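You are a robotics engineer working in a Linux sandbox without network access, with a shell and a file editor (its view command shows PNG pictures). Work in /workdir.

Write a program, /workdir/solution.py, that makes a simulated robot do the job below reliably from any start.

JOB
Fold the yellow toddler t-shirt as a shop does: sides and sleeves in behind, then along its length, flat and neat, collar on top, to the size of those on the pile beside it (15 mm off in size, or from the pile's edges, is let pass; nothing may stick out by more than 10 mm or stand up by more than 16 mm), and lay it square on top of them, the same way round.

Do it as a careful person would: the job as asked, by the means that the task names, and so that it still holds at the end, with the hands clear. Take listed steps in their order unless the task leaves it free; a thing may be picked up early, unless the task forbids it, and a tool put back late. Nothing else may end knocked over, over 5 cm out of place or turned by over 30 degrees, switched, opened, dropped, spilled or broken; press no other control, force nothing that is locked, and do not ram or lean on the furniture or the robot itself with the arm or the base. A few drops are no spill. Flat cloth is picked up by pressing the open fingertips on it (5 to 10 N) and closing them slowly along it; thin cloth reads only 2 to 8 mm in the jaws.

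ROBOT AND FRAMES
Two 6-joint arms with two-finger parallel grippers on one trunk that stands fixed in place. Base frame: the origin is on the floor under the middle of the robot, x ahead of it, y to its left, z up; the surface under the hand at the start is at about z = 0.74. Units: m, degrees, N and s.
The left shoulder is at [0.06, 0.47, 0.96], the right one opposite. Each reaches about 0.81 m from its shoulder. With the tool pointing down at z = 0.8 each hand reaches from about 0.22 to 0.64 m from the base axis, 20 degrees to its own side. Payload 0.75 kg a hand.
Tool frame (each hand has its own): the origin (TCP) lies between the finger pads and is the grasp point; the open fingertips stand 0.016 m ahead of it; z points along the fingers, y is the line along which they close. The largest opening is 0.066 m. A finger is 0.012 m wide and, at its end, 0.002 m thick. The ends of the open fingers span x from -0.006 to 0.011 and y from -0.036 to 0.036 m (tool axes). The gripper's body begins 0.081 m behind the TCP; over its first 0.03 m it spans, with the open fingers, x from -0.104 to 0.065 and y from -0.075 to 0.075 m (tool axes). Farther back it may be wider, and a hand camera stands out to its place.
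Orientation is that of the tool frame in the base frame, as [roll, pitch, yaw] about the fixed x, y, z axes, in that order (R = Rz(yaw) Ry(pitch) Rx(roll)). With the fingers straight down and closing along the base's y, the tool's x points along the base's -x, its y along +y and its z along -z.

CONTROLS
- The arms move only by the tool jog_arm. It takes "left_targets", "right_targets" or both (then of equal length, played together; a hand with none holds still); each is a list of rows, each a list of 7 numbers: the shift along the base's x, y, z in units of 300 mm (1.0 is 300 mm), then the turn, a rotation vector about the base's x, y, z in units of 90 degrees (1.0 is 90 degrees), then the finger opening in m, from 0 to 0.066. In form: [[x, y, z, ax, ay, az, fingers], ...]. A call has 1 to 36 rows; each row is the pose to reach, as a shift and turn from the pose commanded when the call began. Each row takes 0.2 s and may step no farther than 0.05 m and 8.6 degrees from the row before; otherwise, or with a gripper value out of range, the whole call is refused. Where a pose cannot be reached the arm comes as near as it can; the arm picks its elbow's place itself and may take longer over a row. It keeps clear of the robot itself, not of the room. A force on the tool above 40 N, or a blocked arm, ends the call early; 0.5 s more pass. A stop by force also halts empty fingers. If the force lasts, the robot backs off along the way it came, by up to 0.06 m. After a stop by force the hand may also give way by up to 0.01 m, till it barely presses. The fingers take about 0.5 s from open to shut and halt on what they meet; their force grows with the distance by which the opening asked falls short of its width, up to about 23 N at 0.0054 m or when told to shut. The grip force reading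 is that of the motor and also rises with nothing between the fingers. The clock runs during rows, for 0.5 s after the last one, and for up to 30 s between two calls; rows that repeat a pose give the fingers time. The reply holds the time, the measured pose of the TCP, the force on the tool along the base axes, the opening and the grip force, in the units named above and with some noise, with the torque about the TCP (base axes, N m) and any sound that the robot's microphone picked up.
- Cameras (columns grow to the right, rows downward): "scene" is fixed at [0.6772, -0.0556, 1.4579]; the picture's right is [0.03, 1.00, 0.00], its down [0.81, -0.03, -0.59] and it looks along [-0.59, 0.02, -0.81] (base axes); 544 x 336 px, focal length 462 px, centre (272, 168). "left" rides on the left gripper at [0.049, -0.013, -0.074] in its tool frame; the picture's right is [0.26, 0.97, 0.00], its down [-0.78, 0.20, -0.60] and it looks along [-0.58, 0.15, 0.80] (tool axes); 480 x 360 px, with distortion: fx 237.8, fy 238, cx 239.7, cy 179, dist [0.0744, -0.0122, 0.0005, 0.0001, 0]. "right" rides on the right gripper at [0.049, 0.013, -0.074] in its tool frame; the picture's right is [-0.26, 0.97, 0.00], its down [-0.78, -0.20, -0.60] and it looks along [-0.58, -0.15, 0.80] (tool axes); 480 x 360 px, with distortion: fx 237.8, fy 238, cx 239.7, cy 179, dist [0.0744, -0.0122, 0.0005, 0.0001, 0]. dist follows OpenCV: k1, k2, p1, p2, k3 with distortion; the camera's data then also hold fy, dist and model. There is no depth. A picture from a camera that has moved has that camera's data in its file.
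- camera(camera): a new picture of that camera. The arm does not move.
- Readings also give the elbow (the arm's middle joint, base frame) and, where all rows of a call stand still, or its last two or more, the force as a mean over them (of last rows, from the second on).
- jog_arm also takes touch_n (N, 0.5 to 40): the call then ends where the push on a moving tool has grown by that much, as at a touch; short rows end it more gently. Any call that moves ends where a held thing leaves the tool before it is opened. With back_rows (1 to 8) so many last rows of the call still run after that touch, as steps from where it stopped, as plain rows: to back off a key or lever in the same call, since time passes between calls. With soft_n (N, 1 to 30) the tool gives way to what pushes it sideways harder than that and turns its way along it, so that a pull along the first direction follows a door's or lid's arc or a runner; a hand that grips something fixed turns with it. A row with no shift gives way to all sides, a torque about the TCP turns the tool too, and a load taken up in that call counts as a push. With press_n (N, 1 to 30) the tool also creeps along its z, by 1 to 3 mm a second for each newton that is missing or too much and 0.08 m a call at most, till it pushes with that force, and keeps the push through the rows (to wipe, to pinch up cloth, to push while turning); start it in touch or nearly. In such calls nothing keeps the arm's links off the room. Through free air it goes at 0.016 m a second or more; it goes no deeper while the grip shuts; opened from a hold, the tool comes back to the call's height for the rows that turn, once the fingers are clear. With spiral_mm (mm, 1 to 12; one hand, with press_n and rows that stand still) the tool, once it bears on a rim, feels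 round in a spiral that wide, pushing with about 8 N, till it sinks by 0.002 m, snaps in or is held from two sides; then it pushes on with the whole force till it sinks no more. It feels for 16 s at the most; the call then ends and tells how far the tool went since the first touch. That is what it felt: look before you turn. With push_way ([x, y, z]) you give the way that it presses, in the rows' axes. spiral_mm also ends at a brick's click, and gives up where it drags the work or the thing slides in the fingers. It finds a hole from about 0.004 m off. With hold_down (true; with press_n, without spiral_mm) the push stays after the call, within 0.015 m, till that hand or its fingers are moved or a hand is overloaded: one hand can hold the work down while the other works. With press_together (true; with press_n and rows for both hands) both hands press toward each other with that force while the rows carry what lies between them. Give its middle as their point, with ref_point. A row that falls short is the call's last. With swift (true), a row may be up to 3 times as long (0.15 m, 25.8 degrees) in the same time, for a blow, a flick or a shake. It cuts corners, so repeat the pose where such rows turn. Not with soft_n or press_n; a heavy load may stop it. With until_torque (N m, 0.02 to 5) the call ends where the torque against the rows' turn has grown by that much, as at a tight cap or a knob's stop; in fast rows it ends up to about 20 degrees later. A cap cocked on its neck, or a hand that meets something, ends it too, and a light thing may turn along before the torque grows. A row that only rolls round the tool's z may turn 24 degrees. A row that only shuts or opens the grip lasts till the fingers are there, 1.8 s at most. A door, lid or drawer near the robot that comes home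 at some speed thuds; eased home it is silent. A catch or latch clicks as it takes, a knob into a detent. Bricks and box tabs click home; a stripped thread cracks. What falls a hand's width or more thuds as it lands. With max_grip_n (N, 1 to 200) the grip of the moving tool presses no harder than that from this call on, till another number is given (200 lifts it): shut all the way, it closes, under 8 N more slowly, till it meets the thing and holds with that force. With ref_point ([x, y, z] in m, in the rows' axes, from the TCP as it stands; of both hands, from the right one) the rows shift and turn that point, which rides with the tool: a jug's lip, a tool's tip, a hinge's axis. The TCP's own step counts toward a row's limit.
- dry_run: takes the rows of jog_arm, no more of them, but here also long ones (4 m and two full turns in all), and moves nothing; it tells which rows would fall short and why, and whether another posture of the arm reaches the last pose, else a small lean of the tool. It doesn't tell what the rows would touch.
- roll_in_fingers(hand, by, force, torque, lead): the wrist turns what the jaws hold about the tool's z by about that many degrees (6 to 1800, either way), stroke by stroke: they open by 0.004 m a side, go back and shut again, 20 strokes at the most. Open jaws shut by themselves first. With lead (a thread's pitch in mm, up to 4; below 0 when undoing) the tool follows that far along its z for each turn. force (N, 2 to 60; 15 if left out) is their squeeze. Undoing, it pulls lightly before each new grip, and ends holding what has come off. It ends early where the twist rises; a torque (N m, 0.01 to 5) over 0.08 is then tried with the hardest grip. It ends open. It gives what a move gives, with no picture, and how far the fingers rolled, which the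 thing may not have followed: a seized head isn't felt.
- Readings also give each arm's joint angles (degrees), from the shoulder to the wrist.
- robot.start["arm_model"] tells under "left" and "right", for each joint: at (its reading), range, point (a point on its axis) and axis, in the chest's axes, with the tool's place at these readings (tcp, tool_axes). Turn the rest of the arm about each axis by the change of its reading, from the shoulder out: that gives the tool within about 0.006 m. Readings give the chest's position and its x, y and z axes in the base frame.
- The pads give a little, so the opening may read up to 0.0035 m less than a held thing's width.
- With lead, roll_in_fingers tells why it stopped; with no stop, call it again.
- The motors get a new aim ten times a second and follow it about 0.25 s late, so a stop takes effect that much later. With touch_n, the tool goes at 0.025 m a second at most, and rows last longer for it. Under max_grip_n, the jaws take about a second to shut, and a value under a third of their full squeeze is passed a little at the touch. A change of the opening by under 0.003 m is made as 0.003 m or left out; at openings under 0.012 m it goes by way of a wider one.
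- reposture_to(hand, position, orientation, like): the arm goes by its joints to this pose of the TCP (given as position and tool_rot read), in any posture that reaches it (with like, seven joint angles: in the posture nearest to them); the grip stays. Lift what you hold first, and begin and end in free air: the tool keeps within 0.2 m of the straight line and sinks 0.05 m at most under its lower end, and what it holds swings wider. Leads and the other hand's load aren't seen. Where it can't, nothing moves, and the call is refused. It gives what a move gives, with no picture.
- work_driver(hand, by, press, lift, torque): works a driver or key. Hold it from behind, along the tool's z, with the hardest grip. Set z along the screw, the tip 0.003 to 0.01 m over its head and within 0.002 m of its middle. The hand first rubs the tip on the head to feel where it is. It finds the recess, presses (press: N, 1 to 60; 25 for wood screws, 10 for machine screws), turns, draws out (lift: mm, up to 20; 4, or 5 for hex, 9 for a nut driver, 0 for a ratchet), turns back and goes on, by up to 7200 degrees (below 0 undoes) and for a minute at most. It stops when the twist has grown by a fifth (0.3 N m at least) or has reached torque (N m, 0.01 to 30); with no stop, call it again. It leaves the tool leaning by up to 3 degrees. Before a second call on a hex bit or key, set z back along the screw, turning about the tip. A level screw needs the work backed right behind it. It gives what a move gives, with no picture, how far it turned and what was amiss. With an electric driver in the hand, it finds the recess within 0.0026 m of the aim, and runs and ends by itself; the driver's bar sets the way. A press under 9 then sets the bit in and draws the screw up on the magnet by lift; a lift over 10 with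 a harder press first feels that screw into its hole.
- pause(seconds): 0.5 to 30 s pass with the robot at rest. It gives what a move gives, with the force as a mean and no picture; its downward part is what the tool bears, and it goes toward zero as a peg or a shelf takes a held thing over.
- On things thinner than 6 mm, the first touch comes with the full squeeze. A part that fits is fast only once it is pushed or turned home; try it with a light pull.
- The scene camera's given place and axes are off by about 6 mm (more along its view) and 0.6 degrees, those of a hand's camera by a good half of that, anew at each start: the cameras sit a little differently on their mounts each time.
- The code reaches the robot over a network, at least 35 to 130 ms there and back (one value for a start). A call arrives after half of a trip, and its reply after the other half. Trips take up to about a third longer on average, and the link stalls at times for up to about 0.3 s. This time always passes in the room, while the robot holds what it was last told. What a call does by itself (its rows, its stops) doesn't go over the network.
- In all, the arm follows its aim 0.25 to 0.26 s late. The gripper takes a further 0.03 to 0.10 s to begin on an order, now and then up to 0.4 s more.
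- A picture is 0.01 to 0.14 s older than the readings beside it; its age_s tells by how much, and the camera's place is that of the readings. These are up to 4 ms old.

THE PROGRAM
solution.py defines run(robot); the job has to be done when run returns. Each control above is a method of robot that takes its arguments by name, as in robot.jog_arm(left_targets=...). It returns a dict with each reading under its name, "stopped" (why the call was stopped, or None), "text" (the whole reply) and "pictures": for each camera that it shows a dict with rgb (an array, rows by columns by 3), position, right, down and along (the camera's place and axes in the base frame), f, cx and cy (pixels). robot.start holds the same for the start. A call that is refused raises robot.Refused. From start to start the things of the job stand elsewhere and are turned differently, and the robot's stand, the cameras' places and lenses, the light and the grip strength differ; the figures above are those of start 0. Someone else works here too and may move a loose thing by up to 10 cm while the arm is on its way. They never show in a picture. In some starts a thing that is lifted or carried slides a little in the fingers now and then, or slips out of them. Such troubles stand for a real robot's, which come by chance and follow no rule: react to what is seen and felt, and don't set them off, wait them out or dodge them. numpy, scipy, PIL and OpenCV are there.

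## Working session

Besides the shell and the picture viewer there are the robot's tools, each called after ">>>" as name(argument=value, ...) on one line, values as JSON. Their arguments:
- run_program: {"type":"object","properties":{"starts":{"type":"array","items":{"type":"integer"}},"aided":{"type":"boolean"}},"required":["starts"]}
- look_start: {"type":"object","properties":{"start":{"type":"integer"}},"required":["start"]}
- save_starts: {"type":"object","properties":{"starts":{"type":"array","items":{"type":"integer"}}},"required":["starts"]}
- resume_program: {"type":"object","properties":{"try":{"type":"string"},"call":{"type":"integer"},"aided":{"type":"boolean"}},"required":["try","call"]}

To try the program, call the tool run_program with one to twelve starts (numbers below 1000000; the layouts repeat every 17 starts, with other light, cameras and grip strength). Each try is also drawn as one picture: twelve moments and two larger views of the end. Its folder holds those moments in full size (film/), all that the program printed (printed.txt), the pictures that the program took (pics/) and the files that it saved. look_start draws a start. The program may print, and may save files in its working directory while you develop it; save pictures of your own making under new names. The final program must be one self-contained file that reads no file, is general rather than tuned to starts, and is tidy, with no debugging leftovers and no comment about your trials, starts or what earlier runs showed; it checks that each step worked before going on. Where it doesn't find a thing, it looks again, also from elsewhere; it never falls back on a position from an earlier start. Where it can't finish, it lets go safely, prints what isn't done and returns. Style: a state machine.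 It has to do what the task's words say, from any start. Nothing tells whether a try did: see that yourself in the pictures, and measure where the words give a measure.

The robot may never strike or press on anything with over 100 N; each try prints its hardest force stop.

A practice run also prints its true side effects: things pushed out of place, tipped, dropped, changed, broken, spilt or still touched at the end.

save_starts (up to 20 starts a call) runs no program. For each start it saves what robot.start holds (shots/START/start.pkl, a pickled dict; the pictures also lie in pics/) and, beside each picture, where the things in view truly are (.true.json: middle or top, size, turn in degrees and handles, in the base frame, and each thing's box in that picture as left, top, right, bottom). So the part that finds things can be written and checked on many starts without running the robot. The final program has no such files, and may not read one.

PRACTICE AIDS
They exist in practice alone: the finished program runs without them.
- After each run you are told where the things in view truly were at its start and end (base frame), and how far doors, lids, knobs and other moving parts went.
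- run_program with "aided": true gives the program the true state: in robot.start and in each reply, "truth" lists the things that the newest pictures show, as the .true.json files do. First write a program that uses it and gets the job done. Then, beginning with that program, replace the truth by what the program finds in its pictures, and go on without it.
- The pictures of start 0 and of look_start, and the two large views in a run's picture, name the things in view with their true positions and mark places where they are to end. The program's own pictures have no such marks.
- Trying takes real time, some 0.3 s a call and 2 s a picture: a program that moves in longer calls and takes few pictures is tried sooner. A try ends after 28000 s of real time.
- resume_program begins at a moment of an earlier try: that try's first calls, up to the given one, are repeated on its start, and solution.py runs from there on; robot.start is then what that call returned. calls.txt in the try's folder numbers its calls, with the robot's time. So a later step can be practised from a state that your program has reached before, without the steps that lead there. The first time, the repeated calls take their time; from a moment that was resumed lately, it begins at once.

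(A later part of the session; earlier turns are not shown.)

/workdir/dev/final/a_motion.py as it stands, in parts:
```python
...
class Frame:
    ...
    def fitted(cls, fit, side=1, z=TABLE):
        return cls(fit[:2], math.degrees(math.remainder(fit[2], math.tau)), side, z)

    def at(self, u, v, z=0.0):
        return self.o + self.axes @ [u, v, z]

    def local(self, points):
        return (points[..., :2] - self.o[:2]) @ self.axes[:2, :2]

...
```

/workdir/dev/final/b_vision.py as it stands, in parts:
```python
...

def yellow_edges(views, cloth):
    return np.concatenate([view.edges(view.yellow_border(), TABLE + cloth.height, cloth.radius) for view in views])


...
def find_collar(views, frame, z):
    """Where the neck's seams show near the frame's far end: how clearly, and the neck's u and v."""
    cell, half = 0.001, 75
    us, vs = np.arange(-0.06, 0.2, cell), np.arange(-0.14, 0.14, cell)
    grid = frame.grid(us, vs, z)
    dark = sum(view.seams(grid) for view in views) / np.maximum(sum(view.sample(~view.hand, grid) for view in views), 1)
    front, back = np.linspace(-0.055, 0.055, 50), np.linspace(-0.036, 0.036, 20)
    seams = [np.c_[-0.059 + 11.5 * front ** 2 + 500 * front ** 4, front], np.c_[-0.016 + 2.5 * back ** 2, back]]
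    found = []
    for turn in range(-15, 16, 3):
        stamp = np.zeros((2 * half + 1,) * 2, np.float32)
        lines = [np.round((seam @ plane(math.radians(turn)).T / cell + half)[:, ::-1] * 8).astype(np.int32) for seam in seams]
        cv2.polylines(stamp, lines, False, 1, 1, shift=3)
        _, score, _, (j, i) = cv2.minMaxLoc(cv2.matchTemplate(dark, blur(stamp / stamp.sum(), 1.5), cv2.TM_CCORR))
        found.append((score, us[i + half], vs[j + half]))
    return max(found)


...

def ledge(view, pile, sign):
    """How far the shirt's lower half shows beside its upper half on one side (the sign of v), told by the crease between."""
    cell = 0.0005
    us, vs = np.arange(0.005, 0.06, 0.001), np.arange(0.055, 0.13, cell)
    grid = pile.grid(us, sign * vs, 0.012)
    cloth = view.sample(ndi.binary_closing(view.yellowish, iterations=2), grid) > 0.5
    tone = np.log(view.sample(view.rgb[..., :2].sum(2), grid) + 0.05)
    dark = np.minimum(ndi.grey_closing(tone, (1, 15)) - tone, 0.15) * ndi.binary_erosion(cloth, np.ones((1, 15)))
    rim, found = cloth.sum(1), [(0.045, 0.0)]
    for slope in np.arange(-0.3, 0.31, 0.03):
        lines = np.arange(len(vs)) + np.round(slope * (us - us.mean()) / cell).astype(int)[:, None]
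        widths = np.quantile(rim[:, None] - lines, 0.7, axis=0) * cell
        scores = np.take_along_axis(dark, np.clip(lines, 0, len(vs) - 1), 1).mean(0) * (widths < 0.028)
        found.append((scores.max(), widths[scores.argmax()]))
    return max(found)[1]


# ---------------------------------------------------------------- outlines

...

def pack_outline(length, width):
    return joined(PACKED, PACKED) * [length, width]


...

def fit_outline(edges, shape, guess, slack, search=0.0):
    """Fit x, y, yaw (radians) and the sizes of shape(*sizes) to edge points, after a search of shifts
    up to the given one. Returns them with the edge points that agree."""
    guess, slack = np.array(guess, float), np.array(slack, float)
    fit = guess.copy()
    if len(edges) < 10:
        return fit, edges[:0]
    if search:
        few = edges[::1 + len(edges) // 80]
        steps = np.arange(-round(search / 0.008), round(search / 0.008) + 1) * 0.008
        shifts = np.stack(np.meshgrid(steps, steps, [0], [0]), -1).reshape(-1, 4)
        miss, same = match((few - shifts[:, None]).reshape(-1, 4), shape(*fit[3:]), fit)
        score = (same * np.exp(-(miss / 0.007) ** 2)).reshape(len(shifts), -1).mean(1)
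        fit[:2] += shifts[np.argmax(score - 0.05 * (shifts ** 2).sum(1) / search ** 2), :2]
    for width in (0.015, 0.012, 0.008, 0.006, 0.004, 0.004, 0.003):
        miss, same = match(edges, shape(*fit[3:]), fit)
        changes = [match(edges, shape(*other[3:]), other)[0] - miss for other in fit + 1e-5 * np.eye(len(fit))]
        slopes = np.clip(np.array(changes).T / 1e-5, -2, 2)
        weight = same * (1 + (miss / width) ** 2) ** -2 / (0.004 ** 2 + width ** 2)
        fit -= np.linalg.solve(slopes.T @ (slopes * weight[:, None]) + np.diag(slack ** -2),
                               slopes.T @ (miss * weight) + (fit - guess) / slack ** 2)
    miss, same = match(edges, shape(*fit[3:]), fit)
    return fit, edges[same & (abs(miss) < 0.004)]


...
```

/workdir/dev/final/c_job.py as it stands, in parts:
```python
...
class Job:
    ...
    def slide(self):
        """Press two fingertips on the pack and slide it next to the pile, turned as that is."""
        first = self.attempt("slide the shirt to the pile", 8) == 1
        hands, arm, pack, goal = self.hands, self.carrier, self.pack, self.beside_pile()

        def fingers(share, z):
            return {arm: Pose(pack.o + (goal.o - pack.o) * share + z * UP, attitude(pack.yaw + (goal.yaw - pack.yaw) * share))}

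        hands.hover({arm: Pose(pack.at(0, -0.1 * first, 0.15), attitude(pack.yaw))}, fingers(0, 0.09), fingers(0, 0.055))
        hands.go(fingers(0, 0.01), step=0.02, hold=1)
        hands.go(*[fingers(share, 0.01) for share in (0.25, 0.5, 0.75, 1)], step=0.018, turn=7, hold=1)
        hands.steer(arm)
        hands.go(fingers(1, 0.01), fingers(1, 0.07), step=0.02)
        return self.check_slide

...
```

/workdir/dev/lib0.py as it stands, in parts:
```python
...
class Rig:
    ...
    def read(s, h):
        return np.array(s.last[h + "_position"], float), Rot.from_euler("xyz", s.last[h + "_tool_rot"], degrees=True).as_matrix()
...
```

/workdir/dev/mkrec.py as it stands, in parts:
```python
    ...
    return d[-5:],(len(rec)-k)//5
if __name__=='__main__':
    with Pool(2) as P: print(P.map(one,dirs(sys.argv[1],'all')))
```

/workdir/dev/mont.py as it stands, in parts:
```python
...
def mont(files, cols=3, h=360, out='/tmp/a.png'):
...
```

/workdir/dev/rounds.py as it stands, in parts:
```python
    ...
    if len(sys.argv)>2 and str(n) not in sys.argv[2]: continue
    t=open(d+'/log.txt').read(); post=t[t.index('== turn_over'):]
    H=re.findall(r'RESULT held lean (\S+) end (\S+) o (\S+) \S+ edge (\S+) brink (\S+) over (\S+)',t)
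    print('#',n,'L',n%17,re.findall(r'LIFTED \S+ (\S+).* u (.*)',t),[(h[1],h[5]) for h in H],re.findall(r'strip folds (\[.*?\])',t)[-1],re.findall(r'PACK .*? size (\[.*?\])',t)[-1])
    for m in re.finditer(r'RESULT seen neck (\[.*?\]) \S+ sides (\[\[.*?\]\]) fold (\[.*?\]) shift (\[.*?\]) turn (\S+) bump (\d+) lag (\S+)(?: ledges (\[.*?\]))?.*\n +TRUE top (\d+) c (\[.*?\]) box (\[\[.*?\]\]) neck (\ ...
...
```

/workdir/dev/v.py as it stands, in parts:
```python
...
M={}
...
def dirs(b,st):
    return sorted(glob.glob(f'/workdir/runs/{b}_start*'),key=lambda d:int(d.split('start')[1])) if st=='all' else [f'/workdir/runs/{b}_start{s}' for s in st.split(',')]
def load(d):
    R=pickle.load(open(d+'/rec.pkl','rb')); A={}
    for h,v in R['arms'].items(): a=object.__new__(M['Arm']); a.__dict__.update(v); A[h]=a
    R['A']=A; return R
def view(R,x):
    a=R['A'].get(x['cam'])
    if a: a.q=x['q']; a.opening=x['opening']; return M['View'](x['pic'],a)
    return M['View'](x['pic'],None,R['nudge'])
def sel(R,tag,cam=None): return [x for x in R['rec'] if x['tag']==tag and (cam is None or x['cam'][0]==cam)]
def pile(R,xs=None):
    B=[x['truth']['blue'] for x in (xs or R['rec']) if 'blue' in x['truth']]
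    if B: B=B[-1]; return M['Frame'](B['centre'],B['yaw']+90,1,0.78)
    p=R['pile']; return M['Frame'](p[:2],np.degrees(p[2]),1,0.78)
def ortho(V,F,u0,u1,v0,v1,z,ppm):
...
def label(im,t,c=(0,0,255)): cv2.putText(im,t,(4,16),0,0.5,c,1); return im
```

View /tmp/a.png

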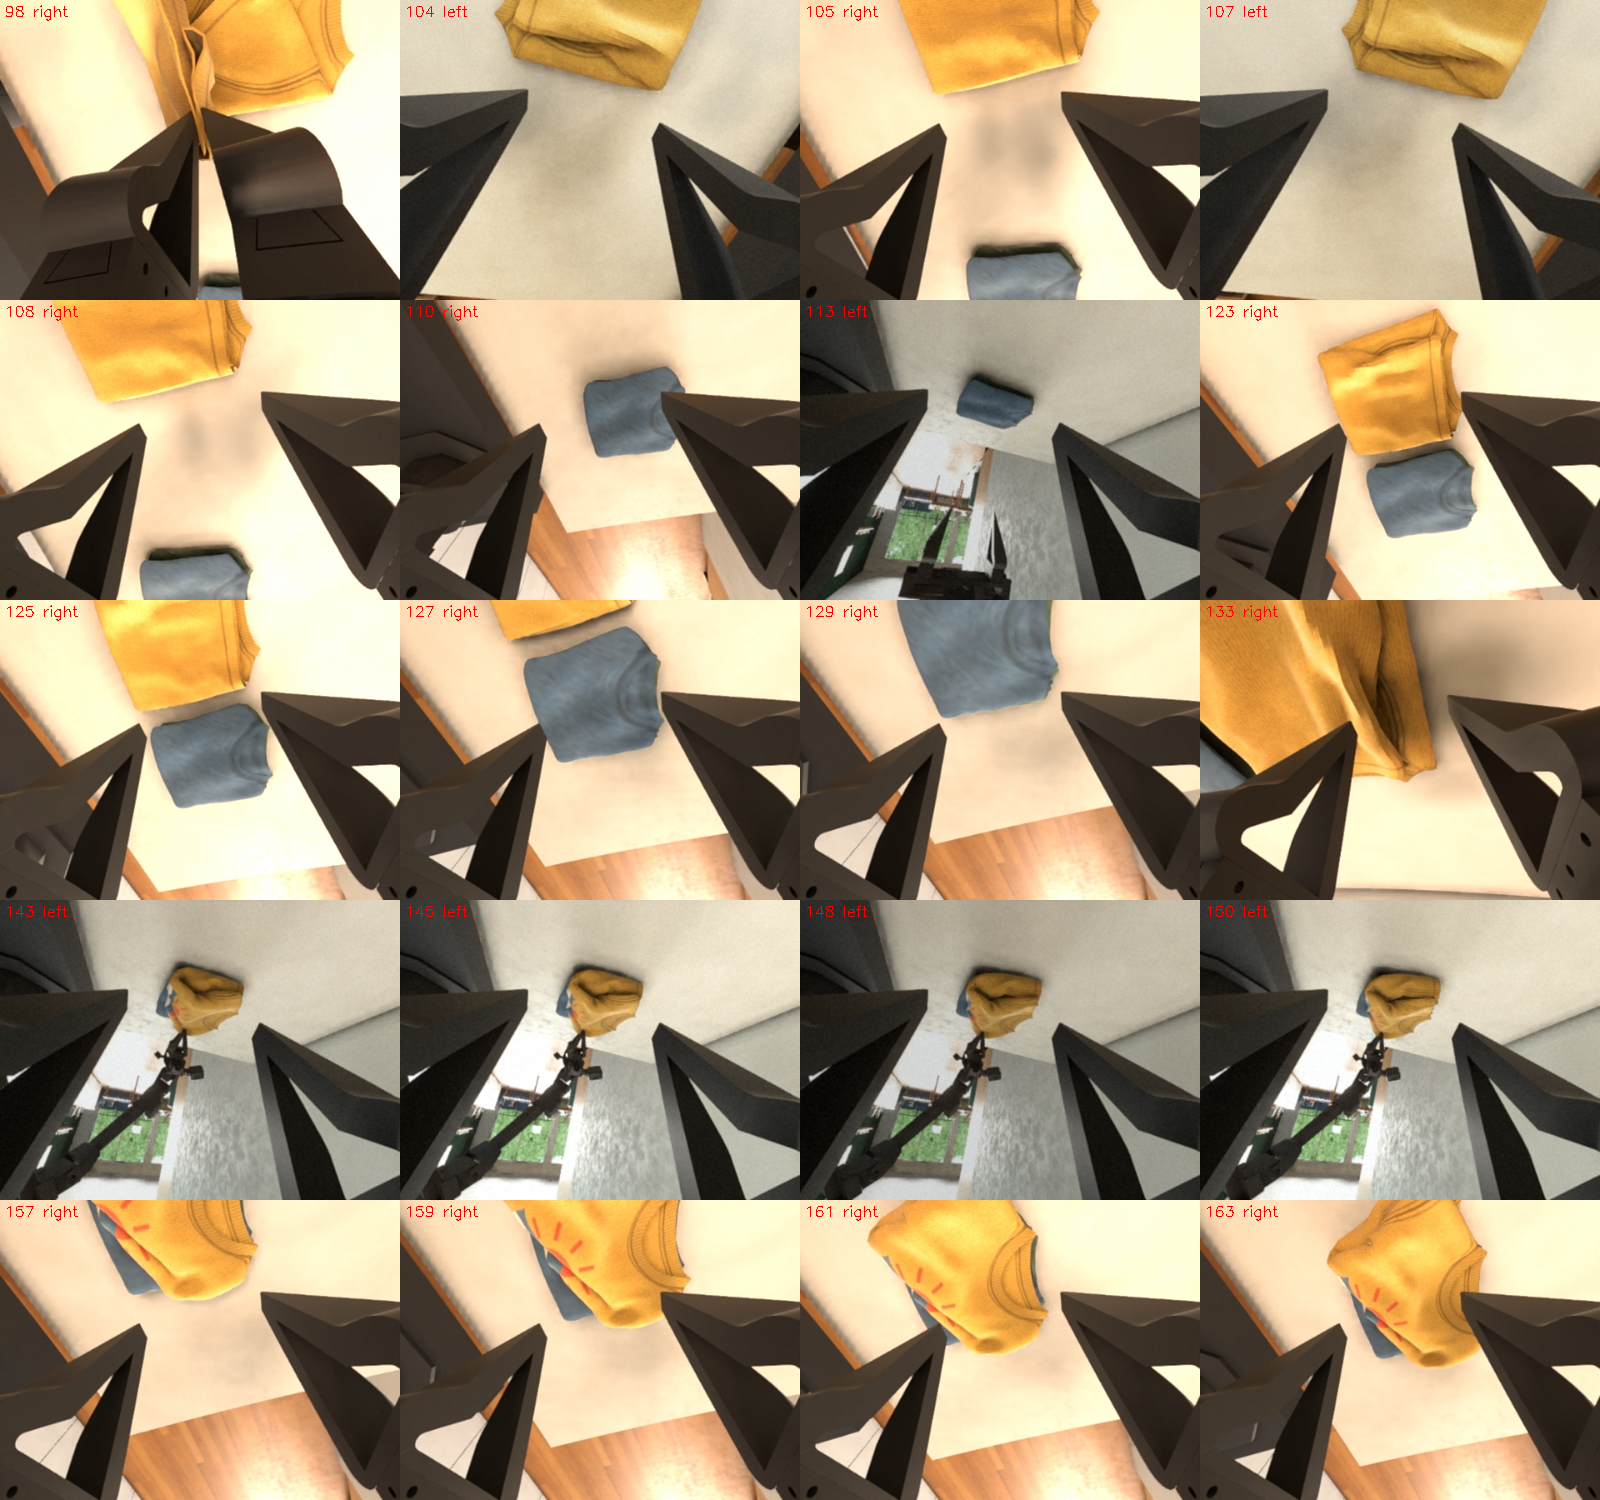

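```bash
cd /workdir/dev; cat > wide.py <<'E'
from v import *
from multiprocessing import Pool
src=open('/workdir/dev/final/b_vision.py').read(); f=src[src.index('def ledge'):src.index('# ---------------------------------------------------------------- outlines')]
f=f.replace('def ledge(view, pile, sign)','def wide(view, pile, sign, widest=0.042)').replace('np.arange(0.055, 0.13, cell)','np.arange(0.083 - widest, 0.13, cell)').replace('widths < 0.028','widths < widest').replace('return max(found)[1]','return max(found)')
exec(f,M)
def one(d):
    R=load(d); x=R['rec']; n=int(d.split('start')[1])
    if x[5]['tag']: xs=sel(R,'check_slide')[-4:]; P=pile(R,xs); t=re.findall(r'LIFTED \S+ (\S+)',open(d+'/log.txt').read())
    else:
        from truths import T
        px,py,yaw=T[n][2]; P=M['Frame']([px,py],yaw+90,1,.78); t=''
        c=''.join(r['cam'][0] for r in x); k=[m.start() for m in re.finditer('r{5}s?l+r{5}',c)][-1]; xs=x[k:k+4]
    V=[view(R,y) for y in xs[:2]]; g=M['Frame'](P.at(0,.192),P.yaw); e=M['near'](M['yellow_edges'](V,M['PACK']),g.o,.2); u,v=g.local(e).T; e=e[(u>-.05)|(abs(v)>.06)]
    fit,good=M['fit_outline'](e,M['pack_outline'],[*g.pose,.2,.174],[.03,.03,.2,.012,.012],.032); F=M['Frame'].fitted(fit)
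    s,w=M['wide'](V[0],F,1); return n,round(1e3*w),round(float(s),3),round(1e3*M['ledge'](V[0],F,1)),t,label(ortho(V[:1],F,-.115,.115,-.115,.115,.012,1080),f'{n} {1e3*w:.0f}')
if __name__=='__main__':
    with Pool(2) as P: A=P.map(one,sum((dirs(b,'all') for b in sys.argv[1:]),[]))
    A.sort(key=lambda a:-a[1]); print([a[:5] for a in A]); mont([a[5] for a in A[:18]],6,A[0][5].shape[0])
E
time python3 wide.py 025 027 028 029
```

```text
[(2774, 28, 0.146, 28, ['0.0057']), (20422, 25, 0.144, 25, ''), (2675, 24, 0.117, 24, ['0.0055']), (2770, 24, 0.12, 24, ['0.0067']), (20409, 23, 0.149, 23, ''), (2832, 22, 0.147, 22, ['0.0066']), (3167, 22, 0.15, 22, ['0.0065']), (20406, 22, 0.129, 22, ''), (20411, 22, 0.13, 22, ''), (20414, 22, 0.148, 22, ''), (20423, 21, 0.127, 21, ''), (20427, 21, 0.15, 21, ''), (2654, 20, 0.082, 20, ['0.0056']), (2851, 20, 0.148, 20, ['0.0065']), (3120, 20, 0.14, 20, ['0.0073']), (3182, 20, 0.137, 20, ['0.0077']), (20407, 20, 0.149, 20, ''), (20410, 20, 0.149, 20, ''), (20413, 20, 0.13, 20, ''), (20415, 20, 0.137, 20, ''), (20419, 20, 0.107, 20, ''), (20426, 20, 0.071, 20, ''), (2694, 18, 0.08, 18, ['0.0074']), (2795, 18, 0.114, 18, ['0.0075']), (3149, 18, 0.089, 18, ['0.0074']), (3229, 18, 0.112, 18, ['0.0068']), (20412, 18, 0.132, 18, ''), (20417, 18, 0.14, 18, ''), (20420, 18, 0.114, 18, ''), (20424, 18, 0.106, 18, ''), (3129, 17, 0.116, 17, ['0.0080']), (3262, 17, 0.125, 17, ['0.0075']), (20421, 17, 0.131, 17, ''), (2805, 16, 0.147, 16, ['0.0082']), (3074, 16, 0.087, 16, ['0.0077']), (3092, 16, 0.124, 16, ['0.0073']), (3206, 16, 0.091, 16, ['0.0075']), (20408, 16, 0.103, 16, ''), (20418, 16, 0.11, 16, ''), (20425, 16, 0.116, 16, ''), (3237, 15, 0.069, 15, ['0.0073']), (20416, 14, 0.146, 14, ''), (2714, 13, 0.099, 13, ['0.0080']), (3100, 13, 0.061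, 13, ['0.0071']), (2734, 10, 0.06, 10, ['0.0074']), (2752, 10, 0.085, 10, ['0.0074'])]
real	0m9.021s
user	0m12.791s
sys	0m2.215s
```

View /tmp/a.png

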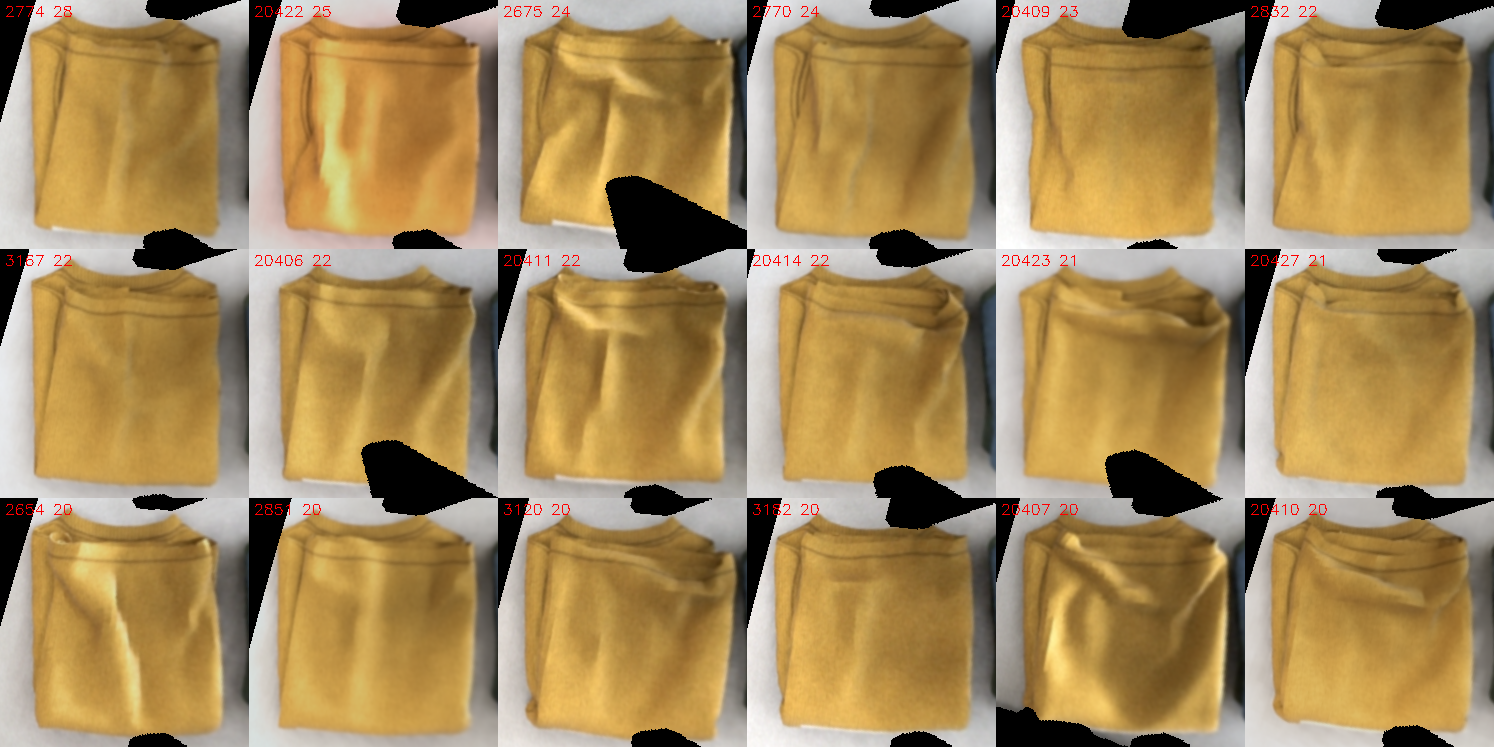

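```bash
cd /workdir; cmp solution.py runs/029_start20427/solution.py && echo identical; python3 -m py_compile solution.py && echo compiles; grep -n -i -E "DEV|LOG\(|open\(|pickle|truth|trial|batch|start[0-9]" solution.py | head; grep -n "^import\|^from" solution.py
```

```text
identical
compiles
479:        tone = np.log(view.rgb.mean(2) + 0.04)
533:    tone = np.log(view.sample(view.rgb[..., :2].sum(2), grid) + 0.05)
7:import copy
8:import math
9:from collections import Counter, namedtuple
11:import cv2
12:import numpy as np
13:import scipy.ndimage as ndi
14:from scipy.spatial.transform import Rotation
```

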